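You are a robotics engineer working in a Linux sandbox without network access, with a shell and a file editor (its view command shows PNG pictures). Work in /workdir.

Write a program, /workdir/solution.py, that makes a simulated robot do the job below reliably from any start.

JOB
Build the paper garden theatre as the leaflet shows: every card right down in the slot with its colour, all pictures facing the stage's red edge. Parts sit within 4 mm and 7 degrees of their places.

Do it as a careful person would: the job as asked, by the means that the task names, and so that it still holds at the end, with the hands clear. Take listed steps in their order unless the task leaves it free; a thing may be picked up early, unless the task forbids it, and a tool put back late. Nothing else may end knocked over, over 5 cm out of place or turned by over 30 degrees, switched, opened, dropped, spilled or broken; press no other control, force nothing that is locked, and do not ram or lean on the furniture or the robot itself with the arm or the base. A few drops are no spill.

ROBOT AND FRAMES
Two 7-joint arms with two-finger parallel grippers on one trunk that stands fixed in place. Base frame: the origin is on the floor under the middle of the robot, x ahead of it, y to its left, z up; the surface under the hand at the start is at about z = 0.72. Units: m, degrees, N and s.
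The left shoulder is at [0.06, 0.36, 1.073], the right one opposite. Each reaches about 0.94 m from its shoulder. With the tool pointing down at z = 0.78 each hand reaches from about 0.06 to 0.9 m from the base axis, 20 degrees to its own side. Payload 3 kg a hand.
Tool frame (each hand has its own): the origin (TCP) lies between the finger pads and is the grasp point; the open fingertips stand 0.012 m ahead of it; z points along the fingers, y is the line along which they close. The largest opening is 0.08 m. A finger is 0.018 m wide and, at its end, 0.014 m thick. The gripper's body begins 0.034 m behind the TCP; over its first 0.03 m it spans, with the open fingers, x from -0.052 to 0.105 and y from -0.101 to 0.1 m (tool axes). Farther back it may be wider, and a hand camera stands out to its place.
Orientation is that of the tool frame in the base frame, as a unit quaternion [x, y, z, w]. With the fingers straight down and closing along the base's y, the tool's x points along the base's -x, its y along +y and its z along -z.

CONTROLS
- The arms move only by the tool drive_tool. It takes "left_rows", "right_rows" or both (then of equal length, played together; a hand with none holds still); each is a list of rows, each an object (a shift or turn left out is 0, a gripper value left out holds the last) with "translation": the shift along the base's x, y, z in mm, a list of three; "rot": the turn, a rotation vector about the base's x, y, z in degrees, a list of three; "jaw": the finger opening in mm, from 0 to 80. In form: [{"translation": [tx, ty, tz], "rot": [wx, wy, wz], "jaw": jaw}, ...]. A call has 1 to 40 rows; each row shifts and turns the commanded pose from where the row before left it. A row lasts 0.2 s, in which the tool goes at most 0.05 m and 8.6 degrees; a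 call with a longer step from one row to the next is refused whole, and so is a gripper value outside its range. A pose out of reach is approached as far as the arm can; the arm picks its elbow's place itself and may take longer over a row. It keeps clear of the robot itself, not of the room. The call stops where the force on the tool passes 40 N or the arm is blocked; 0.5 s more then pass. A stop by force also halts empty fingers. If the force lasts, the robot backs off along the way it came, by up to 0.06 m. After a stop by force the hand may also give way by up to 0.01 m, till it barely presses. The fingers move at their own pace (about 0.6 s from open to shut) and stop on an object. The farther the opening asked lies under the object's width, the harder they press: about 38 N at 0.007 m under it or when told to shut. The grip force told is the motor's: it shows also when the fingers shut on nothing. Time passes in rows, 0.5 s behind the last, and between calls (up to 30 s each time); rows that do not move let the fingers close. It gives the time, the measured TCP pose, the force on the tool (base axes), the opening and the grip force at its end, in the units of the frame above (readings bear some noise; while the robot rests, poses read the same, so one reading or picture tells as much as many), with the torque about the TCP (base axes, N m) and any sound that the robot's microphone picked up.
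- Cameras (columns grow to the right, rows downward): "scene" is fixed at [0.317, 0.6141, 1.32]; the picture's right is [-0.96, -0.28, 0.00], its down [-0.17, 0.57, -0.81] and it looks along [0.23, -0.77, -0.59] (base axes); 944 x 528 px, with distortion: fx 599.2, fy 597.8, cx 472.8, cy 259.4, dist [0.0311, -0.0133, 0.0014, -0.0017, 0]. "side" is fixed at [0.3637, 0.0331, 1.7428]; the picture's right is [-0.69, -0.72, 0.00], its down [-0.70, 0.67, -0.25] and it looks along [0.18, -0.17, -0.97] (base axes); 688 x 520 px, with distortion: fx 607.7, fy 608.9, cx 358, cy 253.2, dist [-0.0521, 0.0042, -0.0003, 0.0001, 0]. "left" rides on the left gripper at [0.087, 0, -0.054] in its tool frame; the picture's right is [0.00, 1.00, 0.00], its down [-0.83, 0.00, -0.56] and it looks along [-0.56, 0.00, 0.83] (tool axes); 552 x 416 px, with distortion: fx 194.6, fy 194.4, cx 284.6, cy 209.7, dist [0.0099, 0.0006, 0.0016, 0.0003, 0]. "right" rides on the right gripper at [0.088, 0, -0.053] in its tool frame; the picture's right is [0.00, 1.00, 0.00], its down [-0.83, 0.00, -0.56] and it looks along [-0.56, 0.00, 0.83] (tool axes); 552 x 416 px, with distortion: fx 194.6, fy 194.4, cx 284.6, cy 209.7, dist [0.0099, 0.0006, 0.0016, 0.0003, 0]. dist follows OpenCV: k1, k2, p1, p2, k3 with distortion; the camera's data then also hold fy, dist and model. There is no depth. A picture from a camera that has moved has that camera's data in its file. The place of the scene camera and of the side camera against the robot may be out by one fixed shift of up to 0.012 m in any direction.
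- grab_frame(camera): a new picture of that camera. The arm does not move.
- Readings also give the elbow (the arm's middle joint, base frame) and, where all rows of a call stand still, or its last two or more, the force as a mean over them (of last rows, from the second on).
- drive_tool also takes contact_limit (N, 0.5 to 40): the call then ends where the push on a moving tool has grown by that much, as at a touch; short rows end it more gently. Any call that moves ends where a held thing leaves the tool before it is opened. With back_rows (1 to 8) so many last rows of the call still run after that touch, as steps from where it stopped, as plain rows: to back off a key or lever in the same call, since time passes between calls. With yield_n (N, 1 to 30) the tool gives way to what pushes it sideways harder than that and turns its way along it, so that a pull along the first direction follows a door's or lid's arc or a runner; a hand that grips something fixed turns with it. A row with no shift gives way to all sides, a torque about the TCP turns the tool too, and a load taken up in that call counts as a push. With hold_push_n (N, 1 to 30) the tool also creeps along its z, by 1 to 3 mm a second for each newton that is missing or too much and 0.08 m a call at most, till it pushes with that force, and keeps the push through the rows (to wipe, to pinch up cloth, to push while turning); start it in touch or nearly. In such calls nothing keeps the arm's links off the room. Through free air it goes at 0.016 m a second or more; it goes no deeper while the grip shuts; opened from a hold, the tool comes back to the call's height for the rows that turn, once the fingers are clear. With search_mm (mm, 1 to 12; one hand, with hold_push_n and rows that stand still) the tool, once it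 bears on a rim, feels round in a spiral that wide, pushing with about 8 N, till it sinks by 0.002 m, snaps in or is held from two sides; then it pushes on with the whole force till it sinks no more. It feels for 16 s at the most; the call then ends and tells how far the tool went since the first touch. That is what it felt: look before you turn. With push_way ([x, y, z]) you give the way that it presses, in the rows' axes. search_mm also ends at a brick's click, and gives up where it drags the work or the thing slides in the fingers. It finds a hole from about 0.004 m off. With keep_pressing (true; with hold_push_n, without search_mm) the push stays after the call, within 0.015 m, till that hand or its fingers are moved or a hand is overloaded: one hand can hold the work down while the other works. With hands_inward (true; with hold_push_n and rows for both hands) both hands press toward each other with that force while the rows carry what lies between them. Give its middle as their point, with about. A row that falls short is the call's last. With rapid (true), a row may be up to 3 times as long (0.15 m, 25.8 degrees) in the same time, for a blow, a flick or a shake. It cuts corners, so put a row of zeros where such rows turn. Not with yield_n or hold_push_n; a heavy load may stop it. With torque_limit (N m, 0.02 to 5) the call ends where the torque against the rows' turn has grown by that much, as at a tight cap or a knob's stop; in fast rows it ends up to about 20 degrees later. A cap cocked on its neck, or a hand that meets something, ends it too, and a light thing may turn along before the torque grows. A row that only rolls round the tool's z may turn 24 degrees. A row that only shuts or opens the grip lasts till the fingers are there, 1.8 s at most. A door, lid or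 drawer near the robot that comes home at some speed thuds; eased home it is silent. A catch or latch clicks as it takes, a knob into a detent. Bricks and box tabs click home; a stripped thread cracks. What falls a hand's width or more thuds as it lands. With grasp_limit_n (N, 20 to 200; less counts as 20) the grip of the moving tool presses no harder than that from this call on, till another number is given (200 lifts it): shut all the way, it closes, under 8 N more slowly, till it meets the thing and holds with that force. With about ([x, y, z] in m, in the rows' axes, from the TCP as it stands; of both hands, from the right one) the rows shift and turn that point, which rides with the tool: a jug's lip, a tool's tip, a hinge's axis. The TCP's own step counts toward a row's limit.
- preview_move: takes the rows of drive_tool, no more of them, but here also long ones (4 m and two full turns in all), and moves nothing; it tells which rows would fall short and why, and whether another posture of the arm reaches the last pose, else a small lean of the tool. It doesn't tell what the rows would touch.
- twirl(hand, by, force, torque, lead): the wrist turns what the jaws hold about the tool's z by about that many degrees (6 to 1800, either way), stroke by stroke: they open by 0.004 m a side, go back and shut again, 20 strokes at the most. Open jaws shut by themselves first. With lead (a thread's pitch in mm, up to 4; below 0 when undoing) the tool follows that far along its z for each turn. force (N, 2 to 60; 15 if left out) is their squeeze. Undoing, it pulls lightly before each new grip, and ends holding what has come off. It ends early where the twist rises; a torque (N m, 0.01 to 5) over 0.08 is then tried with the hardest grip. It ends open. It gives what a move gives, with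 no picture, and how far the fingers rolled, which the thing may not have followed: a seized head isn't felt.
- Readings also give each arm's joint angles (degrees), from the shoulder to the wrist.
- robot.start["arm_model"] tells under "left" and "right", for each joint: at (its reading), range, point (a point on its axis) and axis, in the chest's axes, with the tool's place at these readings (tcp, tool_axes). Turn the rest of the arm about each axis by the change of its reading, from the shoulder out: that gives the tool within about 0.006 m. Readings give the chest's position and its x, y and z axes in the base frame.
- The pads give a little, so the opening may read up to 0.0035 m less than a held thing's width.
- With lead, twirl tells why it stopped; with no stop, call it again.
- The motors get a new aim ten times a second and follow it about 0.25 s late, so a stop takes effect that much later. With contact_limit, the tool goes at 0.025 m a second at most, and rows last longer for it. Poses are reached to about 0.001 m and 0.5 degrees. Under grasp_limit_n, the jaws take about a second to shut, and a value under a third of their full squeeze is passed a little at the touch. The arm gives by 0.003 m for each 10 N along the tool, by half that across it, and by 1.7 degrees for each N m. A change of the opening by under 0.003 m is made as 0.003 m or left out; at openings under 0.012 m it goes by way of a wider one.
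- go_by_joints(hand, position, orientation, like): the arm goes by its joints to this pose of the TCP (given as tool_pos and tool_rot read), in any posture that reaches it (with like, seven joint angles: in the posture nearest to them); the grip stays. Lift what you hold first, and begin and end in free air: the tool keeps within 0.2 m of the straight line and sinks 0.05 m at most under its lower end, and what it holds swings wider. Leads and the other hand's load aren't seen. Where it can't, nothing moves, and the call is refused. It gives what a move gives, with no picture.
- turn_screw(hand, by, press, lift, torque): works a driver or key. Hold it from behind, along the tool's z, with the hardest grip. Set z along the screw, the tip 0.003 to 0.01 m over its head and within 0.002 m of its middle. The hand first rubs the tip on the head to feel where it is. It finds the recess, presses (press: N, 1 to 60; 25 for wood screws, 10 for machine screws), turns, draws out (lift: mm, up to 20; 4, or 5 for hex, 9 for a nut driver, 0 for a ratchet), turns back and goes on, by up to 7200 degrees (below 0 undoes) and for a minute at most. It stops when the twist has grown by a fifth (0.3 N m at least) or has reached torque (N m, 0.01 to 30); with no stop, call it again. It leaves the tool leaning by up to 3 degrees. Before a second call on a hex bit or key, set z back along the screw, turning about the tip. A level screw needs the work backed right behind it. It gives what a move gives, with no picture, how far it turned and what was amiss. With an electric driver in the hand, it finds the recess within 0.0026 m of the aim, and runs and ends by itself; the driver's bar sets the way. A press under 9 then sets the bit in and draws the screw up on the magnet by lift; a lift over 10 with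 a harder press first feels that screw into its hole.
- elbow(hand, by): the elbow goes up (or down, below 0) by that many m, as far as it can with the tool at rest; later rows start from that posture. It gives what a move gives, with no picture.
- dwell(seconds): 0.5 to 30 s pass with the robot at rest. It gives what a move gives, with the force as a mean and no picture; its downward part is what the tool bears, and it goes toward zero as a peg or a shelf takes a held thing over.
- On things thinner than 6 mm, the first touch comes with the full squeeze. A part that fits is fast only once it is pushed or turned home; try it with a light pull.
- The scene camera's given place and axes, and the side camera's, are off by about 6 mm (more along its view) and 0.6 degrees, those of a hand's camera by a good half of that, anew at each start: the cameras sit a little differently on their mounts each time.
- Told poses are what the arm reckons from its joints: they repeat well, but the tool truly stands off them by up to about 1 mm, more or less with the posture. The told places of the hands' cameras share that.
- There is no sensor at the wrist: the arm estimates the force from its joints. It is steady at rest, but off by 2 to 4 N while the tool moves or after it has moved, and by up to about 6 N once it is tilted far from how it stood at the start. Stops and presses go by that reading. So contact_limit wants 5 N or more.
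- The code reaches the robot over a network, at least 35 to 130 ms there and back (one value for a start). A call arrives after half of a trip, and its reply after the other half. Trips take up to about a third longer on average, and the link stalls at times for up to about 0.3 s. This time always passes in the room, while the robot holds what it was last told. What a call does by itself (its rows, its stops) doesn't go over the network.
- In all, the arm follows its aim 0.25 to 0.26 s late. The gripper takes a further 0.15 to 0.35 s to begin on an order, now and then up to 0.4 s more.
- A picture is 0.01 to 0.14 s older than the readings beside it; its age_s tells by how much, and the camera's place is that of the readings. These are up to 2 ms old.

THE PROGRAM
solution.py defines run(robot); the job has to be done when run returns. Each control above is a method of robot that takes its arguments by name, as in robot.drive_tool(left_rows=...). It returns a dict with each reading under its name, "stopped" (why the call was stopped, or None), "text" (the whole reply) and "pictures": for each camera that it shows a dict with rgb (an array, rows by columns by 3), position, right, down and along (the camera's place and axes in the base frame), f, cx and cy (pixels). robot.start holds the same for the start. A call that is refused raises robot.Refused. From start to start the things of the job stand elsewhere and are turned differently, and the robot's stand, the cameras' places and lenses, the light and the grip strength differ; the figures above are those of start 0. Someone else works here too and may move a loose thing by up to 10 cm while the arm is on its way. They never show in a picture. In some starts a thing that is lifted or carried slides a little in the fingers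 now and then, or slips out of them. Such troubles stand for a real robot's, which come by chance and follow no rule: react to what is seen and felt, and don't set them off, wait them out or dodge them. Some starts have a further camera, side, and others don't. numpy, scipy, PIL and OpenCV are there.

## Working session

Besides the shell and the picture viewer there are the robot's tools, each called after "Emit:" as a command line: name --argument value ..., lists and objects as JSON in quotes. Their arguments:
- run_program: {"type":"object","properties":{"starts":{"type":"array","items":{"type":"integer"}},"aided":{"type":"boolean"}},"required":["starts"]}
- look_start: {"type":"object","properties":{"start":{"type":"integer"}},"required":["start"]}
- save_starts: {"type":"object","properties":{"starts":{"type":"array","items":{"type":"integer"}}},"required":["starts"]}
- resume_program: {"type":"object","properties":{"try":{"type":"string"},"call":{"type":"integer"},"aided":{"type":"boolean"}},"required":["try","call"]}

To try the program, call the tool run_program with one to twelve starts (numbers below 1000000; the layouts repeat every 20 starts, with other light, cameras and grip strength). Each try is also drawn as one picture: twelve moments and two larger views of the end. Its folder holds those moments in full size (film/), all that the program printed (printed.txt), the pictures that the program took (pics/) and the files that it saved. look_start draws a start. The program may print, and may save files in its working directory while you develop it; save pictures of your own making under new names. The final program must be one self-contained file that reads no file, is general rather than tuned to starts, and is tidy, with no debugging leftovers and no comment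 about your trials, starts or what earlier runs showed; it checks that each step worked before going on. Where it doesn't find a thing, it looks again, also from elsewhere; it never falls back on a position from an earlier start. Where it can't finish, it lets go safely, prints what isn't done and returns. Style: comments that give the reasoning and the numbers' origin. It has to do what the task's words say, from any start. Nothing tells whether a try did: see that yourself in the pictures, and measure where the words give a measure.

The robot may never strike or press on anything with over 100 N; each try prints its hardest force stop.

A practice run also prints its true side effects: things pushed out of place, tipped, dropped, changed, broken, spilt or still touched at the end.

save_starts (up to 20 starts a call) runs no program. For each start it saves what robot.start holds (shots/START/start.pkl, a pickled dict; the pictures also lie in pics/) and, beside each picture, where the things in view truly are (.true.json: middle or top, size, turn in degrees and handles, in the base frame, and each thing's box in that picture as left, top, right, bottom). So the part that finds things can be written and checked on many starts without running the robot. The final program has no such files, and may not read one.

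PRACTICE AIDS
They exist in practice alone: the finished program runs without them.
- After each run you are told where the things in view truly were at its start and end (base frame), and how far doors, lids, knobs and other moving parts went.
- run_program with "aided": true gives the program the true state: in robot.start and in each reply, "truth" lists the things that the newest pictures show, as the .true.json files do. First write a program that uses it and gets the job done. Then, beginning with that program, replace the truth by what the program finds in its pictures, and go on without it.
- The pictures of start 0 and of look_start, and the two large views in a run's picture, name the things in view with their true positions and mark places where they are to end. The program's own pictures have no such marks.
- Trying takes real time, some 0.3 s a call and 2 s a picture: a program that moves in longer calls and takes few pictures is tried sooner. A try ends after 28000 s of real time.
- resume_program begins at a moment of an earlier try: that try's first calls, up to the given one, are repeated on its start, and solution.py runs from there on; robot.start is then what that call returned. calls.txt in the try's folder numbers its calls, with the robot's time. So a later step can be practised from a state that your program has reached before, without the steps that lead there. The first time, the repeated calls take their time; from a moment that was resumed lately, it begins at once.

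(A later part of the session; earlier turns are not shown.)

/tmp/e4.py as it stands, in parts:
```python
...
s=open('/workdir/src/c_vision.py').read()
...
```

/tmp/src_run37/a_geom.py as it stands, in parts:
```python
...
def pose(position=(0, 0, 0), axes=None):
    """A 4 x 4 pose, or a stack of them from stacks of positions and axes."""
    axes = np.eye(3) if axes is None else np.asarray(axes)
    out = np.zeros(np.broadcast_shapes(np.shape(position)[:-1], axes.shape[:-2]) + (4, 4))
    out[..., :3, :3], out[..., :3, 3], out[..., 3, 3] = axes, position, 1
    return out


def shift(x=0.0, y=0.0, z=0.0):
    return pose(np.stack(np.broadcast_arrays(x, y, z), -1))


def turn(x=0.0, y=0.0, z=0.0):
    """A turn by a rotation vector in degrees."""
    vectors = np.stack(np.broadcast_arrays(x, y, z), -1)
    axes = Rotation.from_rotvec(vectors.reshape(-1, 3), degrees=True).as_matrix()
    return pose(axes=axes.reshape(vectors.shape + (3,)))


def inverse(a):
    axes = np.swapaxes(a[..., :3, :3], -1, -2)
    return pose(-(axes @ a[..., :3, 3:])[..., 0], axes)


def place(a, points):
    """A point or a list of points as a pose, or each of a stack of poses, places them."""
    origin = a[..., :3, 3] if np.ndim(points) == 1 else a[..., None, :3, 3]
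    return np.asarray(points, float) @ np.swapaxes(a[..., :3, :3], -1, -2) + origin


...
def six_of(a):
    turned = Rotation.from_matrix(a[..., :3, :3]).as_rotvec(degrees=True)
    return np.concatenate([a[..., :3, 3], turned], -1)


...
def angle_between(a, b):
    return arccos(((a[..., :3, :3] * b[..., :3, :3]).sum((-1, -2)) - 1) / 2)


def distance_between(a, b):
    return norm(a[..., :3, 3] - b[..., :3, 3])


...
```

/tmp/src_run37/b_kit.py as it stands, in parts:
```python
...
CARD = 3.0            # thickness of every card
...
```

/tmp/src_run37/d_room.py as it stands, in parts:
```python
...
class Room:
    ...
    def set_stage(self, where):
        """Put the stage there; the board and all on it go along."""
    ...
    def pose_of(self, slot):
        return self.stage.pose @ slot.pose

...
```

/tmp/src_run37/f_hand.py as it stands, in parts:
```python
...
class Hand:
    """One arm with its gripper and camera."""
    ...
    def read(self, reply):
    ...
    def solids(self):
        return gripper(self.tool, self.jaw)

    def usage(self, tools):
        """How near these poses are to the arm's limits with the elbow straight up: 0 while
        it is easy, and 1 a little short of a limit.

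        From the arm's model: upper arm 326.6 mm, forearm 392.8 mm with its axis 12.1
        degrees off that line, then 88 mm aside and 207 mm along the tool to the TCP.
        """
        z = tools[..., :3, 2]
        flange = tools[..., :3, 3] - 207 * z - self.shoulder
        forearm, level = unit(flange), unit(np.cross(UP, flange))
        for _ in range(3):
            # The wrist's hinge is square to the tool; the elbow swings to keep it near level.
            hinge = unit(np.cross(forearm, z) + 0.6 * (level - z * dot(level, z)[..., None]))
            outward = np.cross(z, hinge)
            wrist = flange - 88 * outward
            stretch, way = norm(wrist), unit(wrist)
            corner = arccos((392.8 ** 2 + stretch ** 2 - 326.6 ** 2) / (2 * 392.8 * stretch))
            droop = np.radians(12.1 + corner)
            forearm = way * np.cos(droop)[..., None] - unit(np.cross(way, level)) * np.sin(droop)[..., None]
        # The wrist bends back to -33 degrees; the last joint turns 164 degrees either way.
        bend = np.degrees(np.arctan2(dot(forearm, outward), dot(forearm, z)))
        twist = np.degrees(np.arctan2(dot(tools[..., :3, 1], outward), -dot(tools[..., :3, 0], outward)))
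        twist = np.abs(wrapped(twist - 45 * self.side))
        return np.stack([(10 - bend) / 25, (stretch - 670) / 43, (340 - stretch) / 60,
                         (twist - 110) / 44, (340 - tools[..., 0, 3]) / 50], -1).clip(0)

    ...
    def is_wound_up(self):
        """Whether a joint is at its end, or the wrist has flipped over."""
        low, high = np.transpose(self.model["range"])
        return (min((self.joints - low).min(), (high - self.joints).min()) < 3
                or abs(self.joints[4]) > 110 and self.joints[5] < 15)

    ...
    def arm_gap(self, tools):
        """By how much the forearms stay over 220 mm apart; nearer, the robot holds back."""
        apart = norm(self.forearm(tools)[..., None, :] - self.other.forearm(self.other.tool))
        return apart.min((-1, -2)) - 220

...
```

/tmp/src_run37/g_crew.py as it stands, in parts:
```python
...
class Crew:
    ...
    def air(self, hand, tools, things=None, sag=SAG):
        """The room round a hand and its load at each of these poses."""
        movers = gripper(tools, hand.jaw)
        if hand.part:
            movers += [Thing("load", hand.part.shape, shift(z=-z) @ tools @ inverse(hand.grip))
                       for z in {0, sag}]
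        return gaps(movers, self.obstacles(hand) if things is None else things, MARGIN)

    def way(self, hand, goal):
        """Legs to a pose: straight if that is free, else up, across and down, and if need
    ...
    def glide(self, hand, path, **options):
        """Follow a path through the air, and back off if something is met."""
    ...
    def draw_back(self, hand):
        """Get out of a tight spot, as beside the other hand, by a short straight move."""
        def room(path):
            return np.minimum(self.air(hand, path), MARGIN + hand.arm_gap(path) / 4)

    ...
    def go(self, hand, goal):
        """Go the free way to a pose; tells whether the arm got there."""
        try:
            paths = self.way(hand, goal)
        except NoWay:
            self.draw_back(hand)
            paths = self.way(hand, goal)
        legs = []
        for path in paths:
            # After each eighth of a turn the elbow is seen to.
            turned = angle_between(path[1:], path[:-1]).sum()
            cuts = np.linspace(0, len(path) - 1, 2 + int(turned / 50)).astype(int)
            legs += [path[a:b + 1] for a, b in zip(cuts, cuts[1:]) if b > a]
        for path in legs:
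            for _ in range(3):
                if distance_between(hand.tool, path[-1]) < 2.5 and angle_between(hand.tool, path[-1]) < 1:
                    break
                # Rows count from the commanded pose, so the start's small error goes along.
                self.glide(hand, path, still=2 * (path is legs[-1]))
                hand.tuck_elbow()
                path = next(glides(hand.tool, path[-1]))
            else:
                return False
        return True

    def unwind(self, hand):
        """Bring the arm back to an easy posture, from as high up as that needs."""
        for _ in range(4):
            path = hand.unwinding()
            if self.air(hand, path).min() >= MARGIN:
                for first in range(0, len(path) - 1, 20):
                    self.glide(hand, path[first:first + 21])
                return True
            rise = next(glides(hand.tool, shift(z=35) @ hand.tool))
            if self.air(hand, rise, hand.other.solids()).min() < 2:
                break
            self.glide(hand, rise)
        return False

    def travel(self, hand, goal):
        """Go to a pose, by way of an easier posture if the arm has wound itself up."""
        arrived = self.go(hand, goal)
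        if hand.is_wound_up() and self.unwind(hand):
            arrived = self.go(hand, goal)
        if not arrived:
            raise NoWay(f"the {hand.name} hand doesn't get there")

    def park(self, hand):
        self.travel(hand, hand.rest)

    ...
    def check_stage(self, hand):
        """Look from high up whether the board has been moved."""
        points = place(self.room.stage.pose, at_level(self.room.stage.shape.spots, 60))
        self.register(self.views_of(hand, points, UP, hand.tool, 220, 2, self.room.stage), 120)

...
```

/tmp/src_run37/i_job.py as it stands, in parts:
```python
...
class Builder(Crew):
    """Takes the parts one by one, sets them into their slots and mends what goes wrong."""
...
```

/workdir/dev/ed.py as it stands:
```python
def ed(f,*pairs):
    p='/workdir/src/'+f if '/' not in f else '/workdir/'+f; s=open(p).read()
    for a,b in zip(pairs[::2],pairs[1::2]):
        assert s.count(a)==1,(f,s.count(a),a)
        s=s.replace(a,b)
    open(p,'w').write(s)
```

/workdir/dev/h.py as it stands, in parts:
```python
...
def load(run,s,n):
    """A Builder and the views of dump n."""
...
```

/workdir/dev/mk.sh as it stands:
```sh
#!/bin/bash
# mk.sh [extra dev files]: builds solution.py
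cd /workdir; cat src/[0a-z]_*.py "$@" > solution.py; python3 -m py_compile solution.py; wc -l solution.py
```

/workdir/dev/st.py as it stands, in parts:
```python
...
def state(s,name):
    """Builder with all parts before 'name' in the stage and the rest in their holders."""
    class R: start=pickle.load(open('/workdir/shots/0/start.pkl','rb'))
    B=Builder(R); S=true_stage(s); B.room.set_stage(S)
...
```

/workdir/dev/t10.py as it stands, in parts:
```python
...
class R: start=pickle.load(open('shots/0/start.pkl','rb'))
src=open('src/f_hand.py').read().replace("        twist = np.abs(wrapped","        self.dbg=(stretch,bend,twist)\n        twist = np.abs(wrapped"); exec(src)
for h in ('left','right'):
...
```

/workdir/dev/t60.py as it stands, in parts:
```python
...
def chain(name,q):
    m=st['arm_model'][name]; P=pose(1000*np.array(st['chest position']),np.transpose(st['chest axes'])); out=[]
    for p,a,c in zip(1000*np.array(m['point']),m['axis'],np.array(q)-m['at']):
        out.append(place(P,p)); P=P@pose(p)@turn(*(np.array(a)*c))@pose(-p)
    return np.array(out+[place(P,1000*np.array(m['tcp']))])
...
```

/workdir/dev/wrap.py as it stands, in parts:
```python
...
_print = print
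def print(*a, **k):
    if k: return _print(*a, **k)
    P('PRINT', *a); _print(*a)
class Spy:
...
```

Emit:
run_program --starts '[911]' --aided true

```text
start 911: the program ran to its end; ended at 1411 s after 880 calls; force stops 0; side effects: none; picture: runs/039_start911/film.png
truly, at the start (base frame, m): card rose middle [0.465, -0.16, 0.756], turned -90.0 degrees; card tulip middle [0.465, -0.228, 0.757], turned -90.0 degrees; card daisy middle [0.465, -0.296, 0.757], turned -90.0 degrees; card lupin middle [0.465, -0.364, 0.758], turned -90.0 degrees; card toadstool middle [0.54, -0.16, 0.75], turned -90.0 degrees; card bird middle [0.54, -0.228, 0.753], turned -90.0 degrees; card butterfly middle [0.54, -0.296, 0.756], turned -90.0 degrees; card watering can middle [0.54, -0.364, 0.747], turned -90.0 degrees; card clipped tree middle [0.615, -0.16, 0.758], turned -90.0 degrees; card gate middle [0.615, -0.228, 0.749], turned -90.0 degrees; card backdrop middle [0.692, 0.18, 0.782], turned -90.0 degrees; card arch middle [0.518, 0.18, 0.782], turned -90.0 degrees; card arch middle [0.634, 0.18, 0.782], turned -90.0 degrees; card arch middle [0.46, 0.18, 0.782], turned -90.0 degrees; card arch middle [0.576, 0.18, 0.782], turned -90.0 degrees; card comb middle [0.58, 0.295, 0.742], turned 0.0 degrees
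truly, at the end (base frame, m): card rose middle [0.564, -0.062, 0.76], turned -90.0 degrees; card tulip middle [0.594, -0.057, 0.761], turned -90.0 degrees; card daisy middle [0.594, 0.015, 0.761], turned -90.0 degrees; card lupin middle [0.624, 0.007, 0.762], turned -90.0 degrees; card toadstool middle [0.531, 0.024, 0.754], turned -90.0 degrees; card bird middle [0.654, -0.037, 0.757], turned -90.0 degrees; card butterfly middle [0.624, -0.047, 0.76], turned -90.0 degrees; card watering can middle [0.531, -0.071, 0.751], turned -90.0 degrees; card clipped tree middle [0.654, -0.005, 0.762], turned -90.0 degrees; card gate middle [0.564, -0.021, 0.753], turned -90.0 degrees; card backdrop middle [0.669, -0.021, 0.786], turned -90.0 degrees; card arch middle [0.639, -0.021, 0.786], turned -90.0 degrees; card arch middle [0.609, -0.021, 0.786], turned -90.0 degrees; card arch middle [0.579, -0.021, 0.786], turned -90.0 degrees; card arch middle [0.549, -0.021, 0.786], turned -90.0 degrees; card comb middle [0.609, -0.077, 0.839], turned 0.0 degrees
the lupin slipped out of the right hand; looking again
the sign slipped out of the right hand; looking again
The theatre is built.
```

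```bash
cd /workdir && dev/mk.sh; cmp solution.py /tmp/solution_run37.py && echo restored; python3 dev/dig.py 39; grep "TRAVEL" runs/039_start911/log.txt | cut -c1-330 | tail -12
```

```text
2479 solution.py
restored
== 9_start911
  HOME bird None : @132UNWT @145UNWT Rr3 took s0
  HOME lupin None : Rr3 Rr3 took @283STOP:slip @283<slip> @307UNWT t1 Rr3 Rr3 took s0
  HOME watering can None : Rr3 @432UNWT took s2
  HOME purple arch None : Rl3 took s5 @696UNWT t3
  HOME right comb None : Rl3 Rl3 took s10 s3 s1
  HOME left comb None : Rl3 m102:416 Rl3 m104:416 took s0 m106:112
  HOME sign None : Rr3 took @812STOP:slip @812<slip> Rr3 took s1
  END 546 MB 229 cpu @880<The theatre is built.>
```

```bash
cd /workdir && ls runs/038_start911 | head; python3 - <<'E'
import glob,json,numpy as np
d='/workdir/runs/038_start911/'
fs=sorted(glob.glob(d+'pics/*.json'),key=lambda f:int(f.split('/')[-1].split('_')[0]))
print(json.load(open(fs[-1])).keys())
for f in fs[-26:]:
    c=json.load(open(f)); print(f.split('/')[-1],np.round(1000*np.array(c['position'])),np.round(c['along'],2),np.round(c['right'],2))
L=open(d+'calls.txt').read().splitlines()
print(' '.join(f"{l.split()[0]}:{l.split()[1].split('.')[0]}{l.split()[3][0]}" for l in L[-175:]))
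E
```

```text
calls.txt
film
film.png
pics
printed.txt
solution.py
dict_keys(['position', 'right', 'down', 'along', 'f', 'cx', 'cy', 'fy', 'dist', 'model', 'age_s'])
1073_right.json [ 737. -306.  975.] [-0.56 -0.   -0.83] [ 0. -1.  0.]
1076_right.json [ 586. -392. 1006.] [ 0.    0.57 -0.82] [-1. -0. -0.]
1078_right.json [ 512. -454.  911.] [ 0.48  0.84 -0.27] [-0.87  0.5   0.  ]
1081_right.json [ 511. -246.  965.] [ 0.81  0.   -0.59] [0. 1. 0.]
1085_right.json [ 796. -399.  922.] [-0.4   0.71 -0.58] [-0.87 -0.5  -0.01]
1088_right.json [ 794. -214.  923.] [-0.7  -0.41 -0.59] [ 0.5  -0.87  0.  ]
1092_right.json [ 862. -371.  929.] [-0.81  0.   -0.59] [-0. -1.  0.]
1096_right.json [ 828. -184.  930.] [-0.7  -0.41 -0.59] [ 0.5  -0.86  0.  ]
1100_right.json [ 862. -368.  930.] [-0.81 -0.   -0.59] [ 0. -1.  0.]
1104_right.json [ 831. -183.  929.] [-0.7  -0.4  -0.59] [ 0.5  -0.87  0.  ]
1109_right.json [ 569. -407.  782.] [ 0.48  0.83 -0.27] [-0.87  0.5   0.  ]
1111_right.json [ 611. -336.  877.] [ 0.29  0.49 -0.83] [-0.86  0.5  -0.  ]
1113_right.json [ 687. -394.  862.] [-0.01  0.56 -0.83] [-1.   -0.01  0.01]
1124_right.json [ 542. -105.  964.] [-0.01  0.56 -0.83] [-1.   -0.01  0.01]
1132_left.json [ 695.  135. 1128.] [ 0.49 -0.28 -0.83] [0.5  0.86 0.  ]
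1143_left.json [ 241.  -26. 1040.] [ 0.96 -0.   -0.27] [ 0.  1. -0.]
1158_left.json [ 239.  -28. 1039.] [ 0.96  0.   -0.28] [-0.  1.  0.]
1182_left.json [ 239.  -28. 1039.] [ 0.96  0.   -0.28] [-0.  1.  0.]
1207_left.json [ 239.  -27. 1038.] [ 0.96 -0.   -0.28] [ 0.  1. -0.]
1227_left.json [239. -28. 898.] [ 0.96 -0.   -0.28] [0. 1. 0.]
1234_left.json [ 645.  234. 1067.] [-0.   -0.96 -0.27] [ 1.   -0.   -0.01]
1263_left.json [530. 133. 976.] [ 0.05 -0.67 -0.74] [ 0.08  0.74 -0.67]
1267_left.json [ 364.  171. 1021.] [ 0.7  -0.4  -0.59] [0.5  0.87 0.  ]
1275_right.json [ 539. -110.  960.] [-0.   0.6 -0.8] [-1.  0.  0.]
1297_right.json [406. -21. 932.] [ 0.7   0.4  -0.59] [-0.5   0.87  0.  ]
1300_right.json [482. -70. 991.] [-0.    0.56 -0.83] [-1. -0. -0.]
1068:1803d 1069:1804d 1070:1806d 1071:1807d 1072:1811d 1073:1811g 1074:1812d 1075:1815d 1076:1818d 1077:1819d 1078:1821e 1079:1823d 1080:1824d 1081:1825d 1082:1826d 1083:1827d 1084:1827g 1085:1830d 1086:1831d 1087:1832d 1088:1833d 1089:1834d 1090:1835d 1091:1836d 1092:1836d 1093:1837d 1094:1839d 1095:1840d 1096:1841d 1097:1842d 1098:1842d 1099:1842g 1100:1844d 1101:1844d 1102:1845d 1103:1846d 1104:1847d 1105:1848d 1106:1849d 1107:1849d 1108:1850d 1109:1852d 1110:1853d 1111:1853d 1112:1855d 1113:1855d 1114:1856d 1115:1857d 1116:1858d 1117:1859d 1118:1861d 1119:1861d 1120:1862d 1121:1863d 1122:1864d 1123:1864g 1124:1865d 1125:1866d 1126:1866d 1127:1867d 1128:1868d 1129:1869d 1130:1870d 1131:1871d 1132:1872d 1133:1873d 1134:1874d 1135:1875d 1136:1876d 1137:1877d 1138:1878d 1139:1879d 1140:1880d 1141:1880d 1142:1882d 1143:1883d 1144:1884d 1145:1885d 1146:1885d 1147:1885g 1148:1887d 1149:1887d 1150:1888d 1151:1889d 1152:1890d 1153:1891d 1154:1892d 1155:1892d 1156:1893d 1157:1895d 1158:1896d 1159:1896d 1160:1898d 1161:1899d 1162:1899d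 1163:1900d 1164:1901d 1165:1902d 1166:1904d 1167:1904g 1168:1905d 1169:1908d 1170:1910d 1171:1911e 1172:1914d 1173:1916d 1174:1916g 1175:1921d 1176:1924d 1177:1925e 1178:1926d 1179:1927d 1180:1928d 1181:1929d 1182:1930d 1183:1930d 1184:1932d 1185:1934e 1186:1935d 1187:1937d 1188:1939d 1189:1941d 1190:1943d 1191:1945d 1192:1948d 1193:1949e 1194:1950d 1195:1951d 1196:1953d 1197:1953d 1198:1954d 1199:1955d 1200:1957d 1201:1960d 1202:1961e 1203:1961g 1204:1963d 1205:1965d 1206:1966e 1207:1966g 1208:1969d 1209:1971e 1210:1972d 1211:1974d 1212:1976d 1213:1979d 1214:1979g 1215:1981d 1216:1982d 1217:1983d 1218:1984d 1219:1986d 1220:1987d 1221:1988d 1222:1989d 1223:1990d 1224:1991d 1225:1994d 1226:1995d 1227:1996d 1228:1997d 1229:1998d 1230:1999d 1231:2001d 1232:2002d 1233:2003d 1234:2005d 1235:2007d 1236:2007g 1237:2009d 1238:2011d 1239:2011g 1240:2014d 1241:2016d 1242:2018e
```

```bash
cd /workdir && cat > dev/e8.py <<'E'

def setup(robot):
    B = Builder(Spy(robot)); B.room.set_stage(shift(610, -21, 743))
    for p in B.room.parts: p.pose = B.room.pose_of(p.seat)
    r, l = B.hands; s = B.room.parts[-1]
    s.pose = shift(z=r.tool[2, 3] - 839.5 - 30) @ s.pose; r.part, r.grip, r.width = s, inverse(s.pose) @ r.tool, CARD
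    for h in B.hands: _print(h.name, six_of(h.tool), h.joints, h.elbow, h.usage(h.tool), h.arm_gap(h.tool))
    return B, r, l
def run(robot):
    B, r, l = setup(robot)
    _print([(len(p), six_of(p[-1])) for p in B.way(l, l.rest)])
    drive = Hand.drive
    def d(self, rows, **k):
        out = drive(self, rows, **k); t = G['last']['text']
        _print(len(rows), six_of(self.tool), self.joints, self.elbow, out, [x[:200] for x in t.splitlines() if ':' not in x[:22]][:2]); return out
    Hand.drive = d
    try: B.park(l)
    except Trouble as t: _print(t, G['last']['text'][-700:])
E
dev/mk.sh dev/wrap.py dev/e8.py
```

```text
2611 solution.py
```

Emit:
resume_program --try "038_start911" --call 1099 --aided true

```text
start 911: the program crashed; ended at 1843 s after 0 calls; force stops 0; side effects: pt crest is still touched; picture: runs/040_start911/film.png
truly, at the start (base frame, m): card rose middle [0.465, -0.16, 0.756], turned -90.0 degrees; card tulip middle [0.465, -0.228, 0.757], turned -90.0 degrees; card daisy middle [0.465, -0.296, 0.757], turned -90.0 degrees; card lupin middle [0.465, -0.364, 0.758], turned -90.0 degrees; card toadstool middle [0.54, -0.16, 0.75], turned -90.0 degrees; card bird middle [0.54, -0.228, 0.753], turned -90.0 degrees; card butterfly middle [0.54, -0.296, 0.756], turned -90.0 degrees; card watering can middle [0.54, -0.364, 0.747], turned -90.0 degrees; card clipped tree middle [0.615, -0.16, 0.758], turned -90.0 degrees; card gate middle [0.615, -0.228, 0.749], turned -90.0 degrees; card backdrop middle [0.692, 0.18, 0.782], turned -90.0 degrees; card arch middle [0.518, 0.18, 0.782], turned -90.0 degrees; card arch middle [0.634, 0.18, 0.782], turned -90.0 degrees; card arch middle [0.46, 0.18, 0.782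], turned -90.0 degrees; card arch middle [0.576, 0.18, 0.782], turned -90.0 degrees; card comb middle [0.58, 0.295, 0.742], turned 0.0 degrees
truly, at the end (base frame, m): card rose middle [0.565, -0.062, 0.76], turned -90.0 degrees; card tulip middle [0.595, -0.057, 0.761], turned -90.0 degrees; card daisy middle [0.594, 0.015, 0.761], turned -90.0 degrees; card lupin middle [0.624, 0.006, 0.762], turned -90.0 degrees; card toadstool middle [0.531, 0.024, 0.754], turned -90.0 degrees; card bird middle [0.655, -0.037, 0.757], turned -90.0 degrees; card butterfly middle [0.625, -0.047, 0.76], turned -90.0 degrees; card watering can middle [0.532, -0.071, 0.751], turned -90.0 degrees; card clipped tree middle [0.655, -0.005, 0.762], turned -90.0 degrees; card gate middle [0.565, -0.021, 0.753], turned -90.0 degrees; card backdrop middle [0.672, -0.021, 0.787], turned -90.0 degrees; card arch middle [0.642, -0.021, 0.787], turned -90.0 degrees; card arch middle [0.612, -0.021, 0.787], turned -90.0 degrees; card arch middle [0.582, -0.021, 0.787], turned -90.0 degrees; card arch middle [0.552, -0.021, 0.787], turned -90.0 degrees; card comb middle [0.614, -0.077, 0.839], turned 0.0 degrees
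Traceback (most recent call last):
  File "solution.py", line 2603, in run
    B, r, l = setup(robot)
              ~~~~~^^^^^^^
  File "solution.py", line 2596, in setup
    B = Builder(Spy(robot)); B.room.set_stage(shift(610, -21, 743))
  File "solution.py", line 2033, in __init__
    super().__init__(robot)
    ~~~~~~~~~~~~~~~~^^^^^^^
  File "solution.py", line 1302, in __init__
    self.hands = [Hand(robot, name) for name in ("right", "left")]
                  ~~~~^^^^^^^^^^^^^
  File "solution.py", line 1118, in __init__
    view = View(robot.start["pictures"][name], self.tool)
                ~~~~~~~~~~~~~~~~~~~~~~~^^^^^^
KeyError: 'right'
```

```bash
cd /workdir && dev/mk.sh; cmp solution.py /tmp/solution_run37.py && echo restored
```

```text
2479 solution.py
restored
```

```bash
cd /workdir && python3 - <<'E'
exec(open('dev/ed.py').read())
ed('dev/e8.py','''def setup(robot):
''','''def setup(robot):
    for n in ('left', 'right'): robot.start.setdefault('pictures', {})[n] = robot.grab_frame(camera=n)['pictures'][n]
    if 'arm_model' not in robot.start: robot.start['arm_model'] = MODEL
''')
import pickle,numpy as np
m=pickle.load(open('shots/0/start.pkl','rb'))['arm_model']
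open('dev/e8.py','a').write('MODEL = '+repr({h:{k:np.asarray(v).tolist() for k,v in m[h].items()} for h in ('left','right')})+'\n')
E
dev/mk.sh dev/wrap.py dev/e8.py
```

```text
2614 solution.py
```

Emit:
resume_program --try "038_start911" --call 1099 --aided true

```text
start 911: the program ran to its end; ended at 1846 s after 5 calls; force stops 0; side effects: pt crest is still touched; picture: runs/041_start911/film.png
truly, at the start (base frame, m): card rose middle [0.465, -0.16, 0.756], turned -90.0 degrees; card tulip middle [0.465, -0.228, 0.757], turned -90.0 degrees; card daisy middle [0.465, -0.296, 0.757], turned -90.0 degrees; card lupin middle [0.465, -0.364, 0.758], turned -90.0 degrees; card toadstool middle [0.54, -0.16, 0.75], turned -90.0 degrees; card bird middle [0.54, -0.228, 0.753], turned -90.0 degrees; card butterfly middle [0.54, -0.296, 0.756], turned -90.0 degrees; card watering can middle [0.54, -0.364, 0.747], turned -90.0 degrees; card clipped tree middle [0.615, -0.16, 0.758], turned -90.0 degrees; card gate middle [0.615, -0.228, 0.749], turned -90.0 degrees; card backdrop middle [0.692, 0.18, 0.782], turned -90.0 degrees; card arch middle [0.518, 0.18, 0.782], turned -90.0 degrees; card arch middle [0.634, 0.18, 0.782], turned -90.0 degrees; card arch middle [0.46, 0.18, 0.782], turned -90.0 degrees; card arch middle [0.576, 0.18, 0.782], turned -90.0 degrees; card comb middle [0.58, 0.295, 0.742], turned 0.0 degrees
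truly, at the end (base frame, m): card rose middle [0.565, -0.062, 0.76], turned -90.0 degrees; card tulip middle [0.595, -0.057, 0.761], turned -90.0 degrees; card daisy middle [0.594, 0.015, 0.761], turned -90.0 degrees; card lupin middle [0.624, 0.006, 0.762], turned -90.0 degrees; card toadstool middle [0.531, 0.024, 0.754], turned -90.0 degrees; card butterfly middle [0.625, -0.047, 0.76], turned -90.0 degrees; card watering can middle [0.532, -0.071, 0.751], turned -90.0 degrees; card clipped tree middle [0.655, -0.005, 0.762], turned -90.0 degrees; card gate middle [0.565, -0.021, 0.753], turned -90.0 degrees; card backdrop middle [0.672, -0.021, 0.787], turned -90.0 degrees; card arch middle [0.642, -0.021, 0.787], turned -90.0 degrees; card arch middle [0.612, -0.021, 0.787], turned -90.0 degrees; card arch middle [0.582, -0.021, 0.787], turned -90.0 degrees; card arch middle [0.552, -0.021, 0.787], turned -90.0 degrees; card comb middle [0.614, -0.077, 0.839], turned 0.0 degrees; card comb middle [0.614, 0.035, 0.839], turned -180.0 degrees
right [ 541.5  -21.   899.2 -127.3  126.9    0.2] [ 59.6  22.1 -25.1 118.6  14.2  41.8 -64.6] [ 184.9 -215.  1337.9] [0. 0. 0. 0. 0.] -26.239118702431796
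left [ 339.6  -27.5 1053.4   -0.1  140.3    0.1] [ 12.6 -25.4  47.6 148.  -29.9  32.5  83.9] [ -37.1  318.9 1382. ] [0.  0.  0.  0.5 0. ] -26.239118702431796
[(7, array([ 339.6,  -27.5, 1083.4,   -0.1,  140.3,    0.1])), (82, array([ 420. ,  450. , 1083.4,   -0. ,  180. ,    0. ])), (4, array([ 420.,  450., 1070.,    0.,  180.,    0.]))]
1 [ 339.5  -27.1 1070.2   -0.1  140.3    0.1] [ 14.7 -26.7  45.4 147.1 -27.6  34.5  81.1] [ -42.1  325.9 1381. ] None ['left hand out of reach, approached as far as the arm can: row 1 (row 1: the arm would meet the other arm; short by 0.013 m and 0.0 degrees)', "left joints allow a turn about the tool's z of: [30.0, -40.0]"]
1 [ 339.4  -27.2 1070.5   -0.3  140.2    0.1] [ 14.7 -26.8  45.5 147.1 -27.6  34.5  81.2] [ -43.  326. 1381.] None ['left hand out of reach, approached as far as the arm can: row 1 (row 1: the arm would meet the other arm; short by 0.013 m and 0.0 degrees)', "left joints allow a turn about the tool's z of: [30.0, -40.0]"]
1 [ 339.4  -27.2 1070.5   -0.3  140.2    0.1] [ 14.7 -26.8  45.5 147.1 -27.6  34.5  81.1] [ -43.  326. 1381.] None ['left hand out of reach, approached as far as the arm can: row 1 (row 1: the arm would meet the other arm; short by 0.013 m and 0.0 degrees)', "left joints allow a turn about the tool's z of: [30.0, -40.0]"]
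the left hand doesn't get there 6.8, 45.5, 147.1, -27.6, 34.5, 81.1]
left_elbow: [-0.043, 0.326, 1.381]
left hand out of reach, approached as far as the arm can: row 1 (row 1: the arm would meet the other arm; short by 0.013 m and 0.0 degrees)
right_tool_pos: [0.5415, -0.0209, 0.8991]
right_tool_rot: [0.708, -0.706, -0.001, -0.002]
right_wrist_force: [-0.7, -1.4, 0.0]
right_wrist_torque: [0.06, -0.08, -0.12]
right_grip_width: 0.003
right_gripper_force: 28.7
right_joint angles: [59.6, 22.1, -25.1, 118.6, 14.1, 41.8, -64.6]
right_elbow: [0.1849, -0.215, 1.3379]
left joints allow a turn about the tool's z of: [30.0, -40.0]
chest position: [0.0001, 0.0001, 1.0729]
chest axes: [[1.0, 0.0, 0.0], [0.0, 1.0, 0.0], [0.0, 0.0, 1.0]]
```

```bash
cd /workdir && dev/mk.sh; cmp solution.py /tmp/solution_run37.py && echo restored
```

```text
2479 solution.py
restored
```

```bash
cd /workdir && cat > dev/t63.py <<'E'
exec(open('dev/st.py').read())
B,s=state(911,'sign'); r,l=B.hands
r.tool=pose((541.5,-21,899.2))@turn(-127.3,126.9,0.2)
s.pose=shift(z=r.tool[2,3]-839.5-30)@B.room.pose_of(s.seat); r.part,r.grip,r.width=s,inverse(s.pose)@r.tool,CARD; r.jaw=3
class Vw: pass
def vf(hand,tool):
    print('  view',six_of(tool),'gap',hand.arm_gap(tool).round(),[ (len(p),six_of(p[-1])[:3]) for p in B.way(hand,tool)]); hand.tool=tool
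    v=Vw(); v.pose=tool@hand.eye; return v
B.view_from=vf; B.register=lambda *a:None
B.check_stage(l); print([ (len(p),six_of(p[-1])[:3],l.arm_gap(p).min().round()) for p in B.way(l,l.rest)])
l.tool=pose((339.6,-27.5,1053.4))@turn(y=140.3); print(l.arm_gap(l.tool), place(l.tool,l.eye[:3,3]))
B.check_stage(l)
E
python3 dev/t63.py
```

```text
  view [ 768.82   92.94 1073.49   46.59  173.87   -0.  ] gap 63.0 [(1, array([ 420.,  450., 1070.])), (85, array([ 768.82,   92.94, 1073.49])), (1, array([ 768.82,   92.94, 1073.49]))]
  view [339.95 -26.24 913.91   0.   140.     0.  ] gap 44.0 [(10, array([ 768.82,   92.94, 1123.91])), (68, array([480., 280., 923.])), (59, array([339.95, -26.24, 983.91])), (13, array([339.95, -26.24, 913.91]))]
[(13, array([339.95, -26.24, 983.91]), np.float64(1.0)), (91, array([ 420.  ,  450.  , 1213.91]), np.float64(1.0)), (25, array([ 420.,  450., 1070.]), np.float64(296.0))]
-25.798326705762207 [ 239.63  -27.26 1039.81]
  view [ 768.82   92.94 1073.49   46.59  173.87   -0.  ] gap 63.0 [(50, array([ 339.6,  -27.5, 1343.4])), (84, array([ 768.82,   92.94, 1123.4 ])), (10, array([ 768.82,   92.94, 1073.49]))]
  view [340.02 -26.24 913.39   0.   140.3    0.  ] gap 43.0 [(10, array([ 768.82,   92.94, 1123.39])), (68, array([480., 280., 923.])), (59, array([340.02, -26.24, 983.39])), (13, array([340.02, -26.24, 913.39]))]
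```

```bash
cd /workdir && python3 - <<'E'
exec(open('dev/ed.py').read())
ed('f_hand.py','''    def usage(self, tools):
''','''    def is_at(self, tool):
        """Within about twice the 1 mm and 0.5 degrees to which poses are reached."""
        return distance_between(self.tool, tool) < 2.5 and angle_between(self.tool, tool) < 1

    def usage(self, tools):
''')
ed('g_crew.py','''        """Go the free way to a pose; tells whether the arm got there."""
''','''        """Go the free way to a pose, or as far along it as the arm gets."""
''','''                if distance_between(hand.tool, path[-1]) < 2.5 and angle_between(hand.tool, path[-1]) < 1:
                    break
''','''                if hand.is_at(path[-1]):
                    break
''','''            else:
                return False
        return True

    def unwind(self, hand):
        """Bring the arm back to an easy posture, from as high up as that needs."""
''','''            if not hand.is_at(path[-1]):
                return

    def unwind(self, hand):
        """Bring the arm back to an easy posture, from higher up if that gives it the room."""
''','''                    self.glide(hand, path[first:first + 21])
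                return True
''','''                    self.glide(hand, path[first:first + 21])
                return
''','''            if self.air(hand, rise, hand.other.solids()).min() < 2:
                break
            self.glide(hand, rise)
        return False

    def travel(self, hand, goal):
        """Go to a pose, by way of an easier posture if the arm has wound itself up."""
        arrived = self.go(hand, goal)
        if hand.is_wound_up() and self.unwind(hand):
            arrived = self.go(hand, goal)
        if not arrived:
''','''            apart = hand.arm_gap(rise)
            if self.air(hand, rise, hand.other.solids()).min() < 2 or apart[-1] < min(apart[0], 0):
                return
            self.glide(hand, rise)

    def travel(self, hand, goal):
        """Go to a pose. If the arm has wound itself up, or the robot holds it back from the
        other one, it first gets out of that and then goes there again."""
        self.go(hand, goal)
        if hand.is_wound_up():
            self.unwind(hand)
        elif not hand.is_at(goal):
            self.draw_back(hand)
        if not hand.is_at(goal):
            self.go(hand, goal)
        if not hand.is_at(goal):
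''')
s=open('dev/e8.py').read()
s=s[:s.index('def run(robot)')]+'''def run(robot):
    B, r, l = setup(robot)
    view = Hand.view
    def v(self): _print('view', six_of(self.tool), self.joints); return view(self)
    Hand.view = v
    for name, act in (('park', B.park), ('check', B.check_stage), ('park', B.park)):
        n = G['calls']
        try: act(l); _print(name, 'ok', six_of(l.tool), G['calls'] - n, 'calls')
        except Trouble as t: _print(name, t, six_of(l.tool))
'''+s[s.index('MODEL = '):]
open('dev/e8.py','w').write(s)
E
awk 'length>110{print FILENAME": "FNR": "length}' src/*.py; grep -n "self.go(\|unwind(" src/*.py; dev/mk.sh dev/wrap.py dev/e8.py
```

```text
src/g_crew.py:152:    def unwind(self, hand):
src/g_crew.py:169:        self.go(hand, goal)
src/g_crew.py:171:            self.unwind(hand)
src/g_crew.py:175:            self.go(hand, goal)
2621 solution.py
```

Emit:
resume_program --try "038_start911" --call 1099 --aided true

```text
start 911: the program ran to its end; ended at 1881 s after 25 calls; force stops 0; side effects: pt crest is still touched; picture: runs/042_start911/film.png
truly, at the start (base frame, m): card rose middle [0.465, -0.16, 0.756], turned -90.0 degrees; card tulip middle [0.465, -0.228, 0.757], turned -90.0 degrees; card daisy middle [0.465, -0.296, 0.757], turned -90.0 degrees; card lupin middle [0.465, -0.364, 0.758], turned -90.0 degrees; card toadstool middle [0.54, -0.16, 0.75], turned -90.0 degrees; card bird middle [0.54, -0.228, 0.753], turned -90.0 degrees; card butterfly middle [0.54, -0.296, 0.756], turned -90.0 degrees; card watering can middle [0.54, -0.364, 0.747], turned -90.0 degrees; card clipped tree middle [0.615, -0.16, 0.758], turned -90.0 degrees; card gate middle [0.615, -0.228, 0.749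], turned -90.0 degrees; card backdrop middle [0.692, 0.18, 0.782], turned -90.0 degrees; card arch middle [0.518, 0.18, 0.782], turned -90.0 degrees; card arch middle [0.634, 0.18, 0.782], turned -90.0 degrees; card arch middle [0.46, 0.18, 0.782], turned -90.0 degrees; card arch middle [0.576, 0.18, 0.782], turned -90.0 degrees; card comb middle [0.58, 0.295, 0.742], turned 0.0 degrees
truly, at the end (base frame, m): card rose middle [0.565, -0.062, 0.76], turned -90.0 degrees; card tulip middle [0.595, -0.057, 0.761], turned -90.0 degrees; card daisy middle [0.594, 0.015, 0.761], turned -90.0 degrees; card lupin middle [0.624, 0.006, 0.762], turned -90.0 degrees; card toadstool middle [0.531, 0.024, 0.754], turned -90.0 degrees; card bird middle [0.655, -0.037, 0.757], turned -90.0 degrees; card butterfly middle [0.625, -0.047, 0.76], turned -90.0 degrees; card watering can middle [0.532, -0.071, 0.751], turned -90.0 degrees; card clipped tree middle [0.655, -0.005, 0.762], turned -90.0 degrees; card gate middle [0.565, -0.021, 0.753], turned -90.0 degrees; card backdrop middle [0.672, -0.021, 0.787], turned -90.0 degrees; card arch middle [0.642, -0.021, 0.787], turned -90.0 degrees; card arch middle [0.612, -0.021, 0.787], turned -90.0 degrees; card arch middle [0.582, -0.021, 0.787], turned -90.0 degrees; card arch middle [0.552, -0.021, 0.787], turned -90.0 degrees; card comb middle [0.614, -0.077, 0.839], turned 0.0 degrees
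right [ 541.5  -21.   899.2 -127.3  126.9    0.2] [ 59.6  22.1 -25.1 118.6  14.2  41.8 -64.6] [ 184.9 -215.  1337.9] [0. 0. 0. 0. 0.] -26.239118702431796
left [ 339.6  -27.5 1053.4   -0.1  140.3    0.1] [ 12.6 -25.4  47.6 148.  -29.9  32.5  83.9] [ -37.1  318.9 1382. ] [0.  0.  0.  0.5 0. ] -26.239118702431796
park ok [ 419.6  450.1 1070.2    0.2  180.     0.4] 9 calls
view [ 696.6  157.7 1047.1   -0.  -160.1   -0.2] [12.4 38.2  5.6 64.1  2.3 97.  17.2]
view [340.3 -27.1 914.6   0.  140.1   0. ] [-33.5 -21.4  92.3 149.  -53.5  16.8 112.8]
check ok [340.3 -27.1 914.6   0.  140.1   0. ] 11 calls
park ok [ 419.6  450.1 1070.5   -0.4  179.7    0. ] 3 calls
```

```bash
cd /workdir && cp /tmp/solution_run37.py solution.py; cut -c1-200 runs/042_start911/log.txt | tail; cut -c1-130 runs/042_start911/joints.txt | awk '{print $1,$2,$4,$5,$6,"|",$11,$12,$13,$14,$15,$16,$17}'
```

```text
[6 1849s 10r]   elbow left [-105.   401.9 1351.9] [ -15.1  449.2 1378. ] [56.9, -35.1, 9.9, 151.7, -39.5, 52.3, 87.8]
[8 1854s 17r]   elbow left [ -45.8  564.1 1305.1] [ -50.   366.  1380.1] [-3.6, -34.1, -8.9, 143.7, -5.4, 70.2, -9.3]
[16 1868s 38r]   elbow left [ -62.9  252.8 1356.1] [  18.9  298.9 1390.9] [6.9, -14.9, 52.5, 148.9, -51.4, 28.7, 104.0]
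[18 1871s 41r] UNWIND left None [-15.2 -15.7  74.1 149.  -53.7  23.7 108.9]
[20 1872s 45r]   register 1 True [606.17, -18.61, 740.99, 0.0, -0.01, 0.62] [-3.8, 2.4, -2.0, 0.0, -0.0, 0.6] e0.30
1 d 340.0 -27.0 1070.0 | 14.7 -26.8 45.4 147.1 -27.6 34.5 81.1
2 d 340.0 -27.0 1070.0 | 14.6 -26.8 45.5 147.1 -27.7 34.5 81.1
3 d 340.0 -27.0 1070.0 | 14.7 -26.8 45.5 147.1 -27.7 34.5 81.1
4 d 291.0 21.0 1070.0 | 27.2 -39.6 38.4 158.2 -19.6 36.5 76.9
5 d 290.0 22.0 1121.0 | 30.1 -42.7 34.1 153.8 -17.0 43.9 71.2
6 e 291.0 22.0 1121.0 | 56.9 -35.1 9.9 151.7 -39.5 52.3 87.8
7 d 419.0 450.0 1120.0 | 47.2 -53.8 -47.1 141.0 -36.3 83.6 19.2
8 e 420.0 450.0 1120.0 | -3.6 -34.1 -8.9 143.7 -5.4 70.2 -9.3
9 d 420.0 450.0 1070.0 | -3.8 -32.0 -9.5 149.6 -5.9 62.1 -9.2
10 d 697.0 158.0 1047.0 | 12.4 38.2 5.6 64.1 2.3 97.0 17.2
12 d 698.0 158.0 1145.0 | 13.4 45.6 5.7 36.8 2.1 116.6 18.7
13 d 379.0 278.0 924.0 | 8.4 -12.2 4.1 154.1 5.9 57.7 8.4
14 d 360.0 128.0 954.0 | 17.3 -23.1 24.5 163.0 6.8 31.0 35.3
15 d 340.0 -28.0 984.0 | -11.9 -30.8 73.9 151.9 -18.5 19.2 81.2
16 e 340.0 -27.0 985.0 | 6.9 -14.9 52.5 148.9 -51.4 28.7 104.0
17 d 340.0 -28.0 915.0 | -35.7 -15.4 94.1 147.7 -62.0 21.3 118.4
18 d 340.0 -28.0 950.0 | -15.2 -15.7 74.1 149.0 -53.7 23.7 108.9
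19 d 340.0 -27.0 915.0 | -33.5 -21.4 92.3 149.0 -53.5 16.8 112.8
21 d 340.0 -27.0 974.0 | -8.8 -21.7 68.4 150.6 -40.1 22.2 97.3
22 d 420.0 450.0 1225.0 | 21.2 -38.6 -25.1 128.1 -15.1 87.5 1.7
23 d 420.0 450.0 1070.0 | 19.2 -36.7 -30.5 149.0 -19.6 64.8 2.7
```

```bash
cd /workdir && ls; diff <(cat /tmp/solution_run37.py) solution.py && echo same; cat dev/mk.sh; wc -l src/*
```

```text
__pycache__
dev
pics
runs
shots
solution.py
src
start0
v
same
#!/bin/bash
# mk.sh [extra dev files]: builds solution.py
cd /workdir; cat src/[0a-z]_*.py "$@" > solution.py; python3 -m py_compile solution.py; wc -l solution.py
    14 src/0_head.py
    86 src/a_geom.py
   317 src/b_kit.py
   318 src/c_vision.py
   203 src/d_room.py
   124 src/e_grips.py
   210 src/f_hand.py
   516 src/g_crew.py
   180 src/h_route.py
    56 src/h_slide.py
   463 src/i_job.py
  2487 total
```

```bash
cd /workdir && dev/mk.sh && python3 dev/lint.py; cp solution.py /tmp/solution_fix.py; cp -r src /tmp/src_fix; diff /tmp/solution_run37.py solution.py
```

```text
2487 solution.py
unused local rim __init__
unused local camera misfit
unused local back misfit
unused local name set_holder
unused local points fallen_poses
unused local limit draw_back
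unused local yaw circle_stage
unused local places find_standing
unused local feet find_standing
unused local height survey
unused local views survey
unused local fixed __init__
unused local foot slides
unused local between show
unused []
['# What has failed is tried in another way next time.', "# The path is the fingers' run-up to the card."]
1137a1138,1141
>     def is_at(self, tool):
>         """Within about twice the 1 mm and 0.5 degrees to which poses are reached."""
>         return distance_between(self.tool, tool) < 2.5 and angle_between(self.tool, tool) < 1
> 
1397c1401
<         """Go the free way to a pose; tells whether the arm got there."""
---
>         """Go the free way to a pose, or as far along it as the arm gets."""
1411c1415
<                 if distance_between(hand.tool, path[-1]) < 2.5 and angle_between(hand.tool, path[-1]) < 1:
---
>                 if hand.is_at(path[-1]):
1417,1419c1421,1422
<             else:
<                 return False
<         return True
---
>             if not hand.is_at(path[-1]):
>                 return
1422c1425
<         """Bring the arm back to an easy posture, from as high up as that needs."""
---
>         """Bring the arm back to an easy posture, from higher up if that gives it the room."""
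1428c1431
<                 return True
---
>                 return
1430,1431c1433,1435
<             if self.air(hand, rise, hand.other.solids()).min() < 2:
<                 break
---
>             apart = hand.arm_gap(rise)
>             if self.air(hand, rise, hand.other.solids()).min() < 2 or apart[-1] < min(apart[0], 0):
>                 return
1433d1436
<         return False
1436,1440c1439,1448
<         """Go to a pose, by way of an easier posture if the arm has wound itself up."""
<         arrived = self.go(hand, goal)
<         if hand.is_wound_up() and self.unwind(hand):
<             arrived = self.go(hand, goal)
<         if not arrived:
---
>         """Go to a pose. If the arm has wound itself up, or the robot holds it back from the
>         other one, it first gets out of that and then goes there again."""
>         self.go(hand, goal)
>         if hand.is_wound_up():
>             self.unwind(hand)
>         elif not hand.is_at(goal):
>             self.draw_back(hand)
>         if not hand.is_at(goal):
>             self.go(hand, goal)
>         if not hand.is_at(goal):
```

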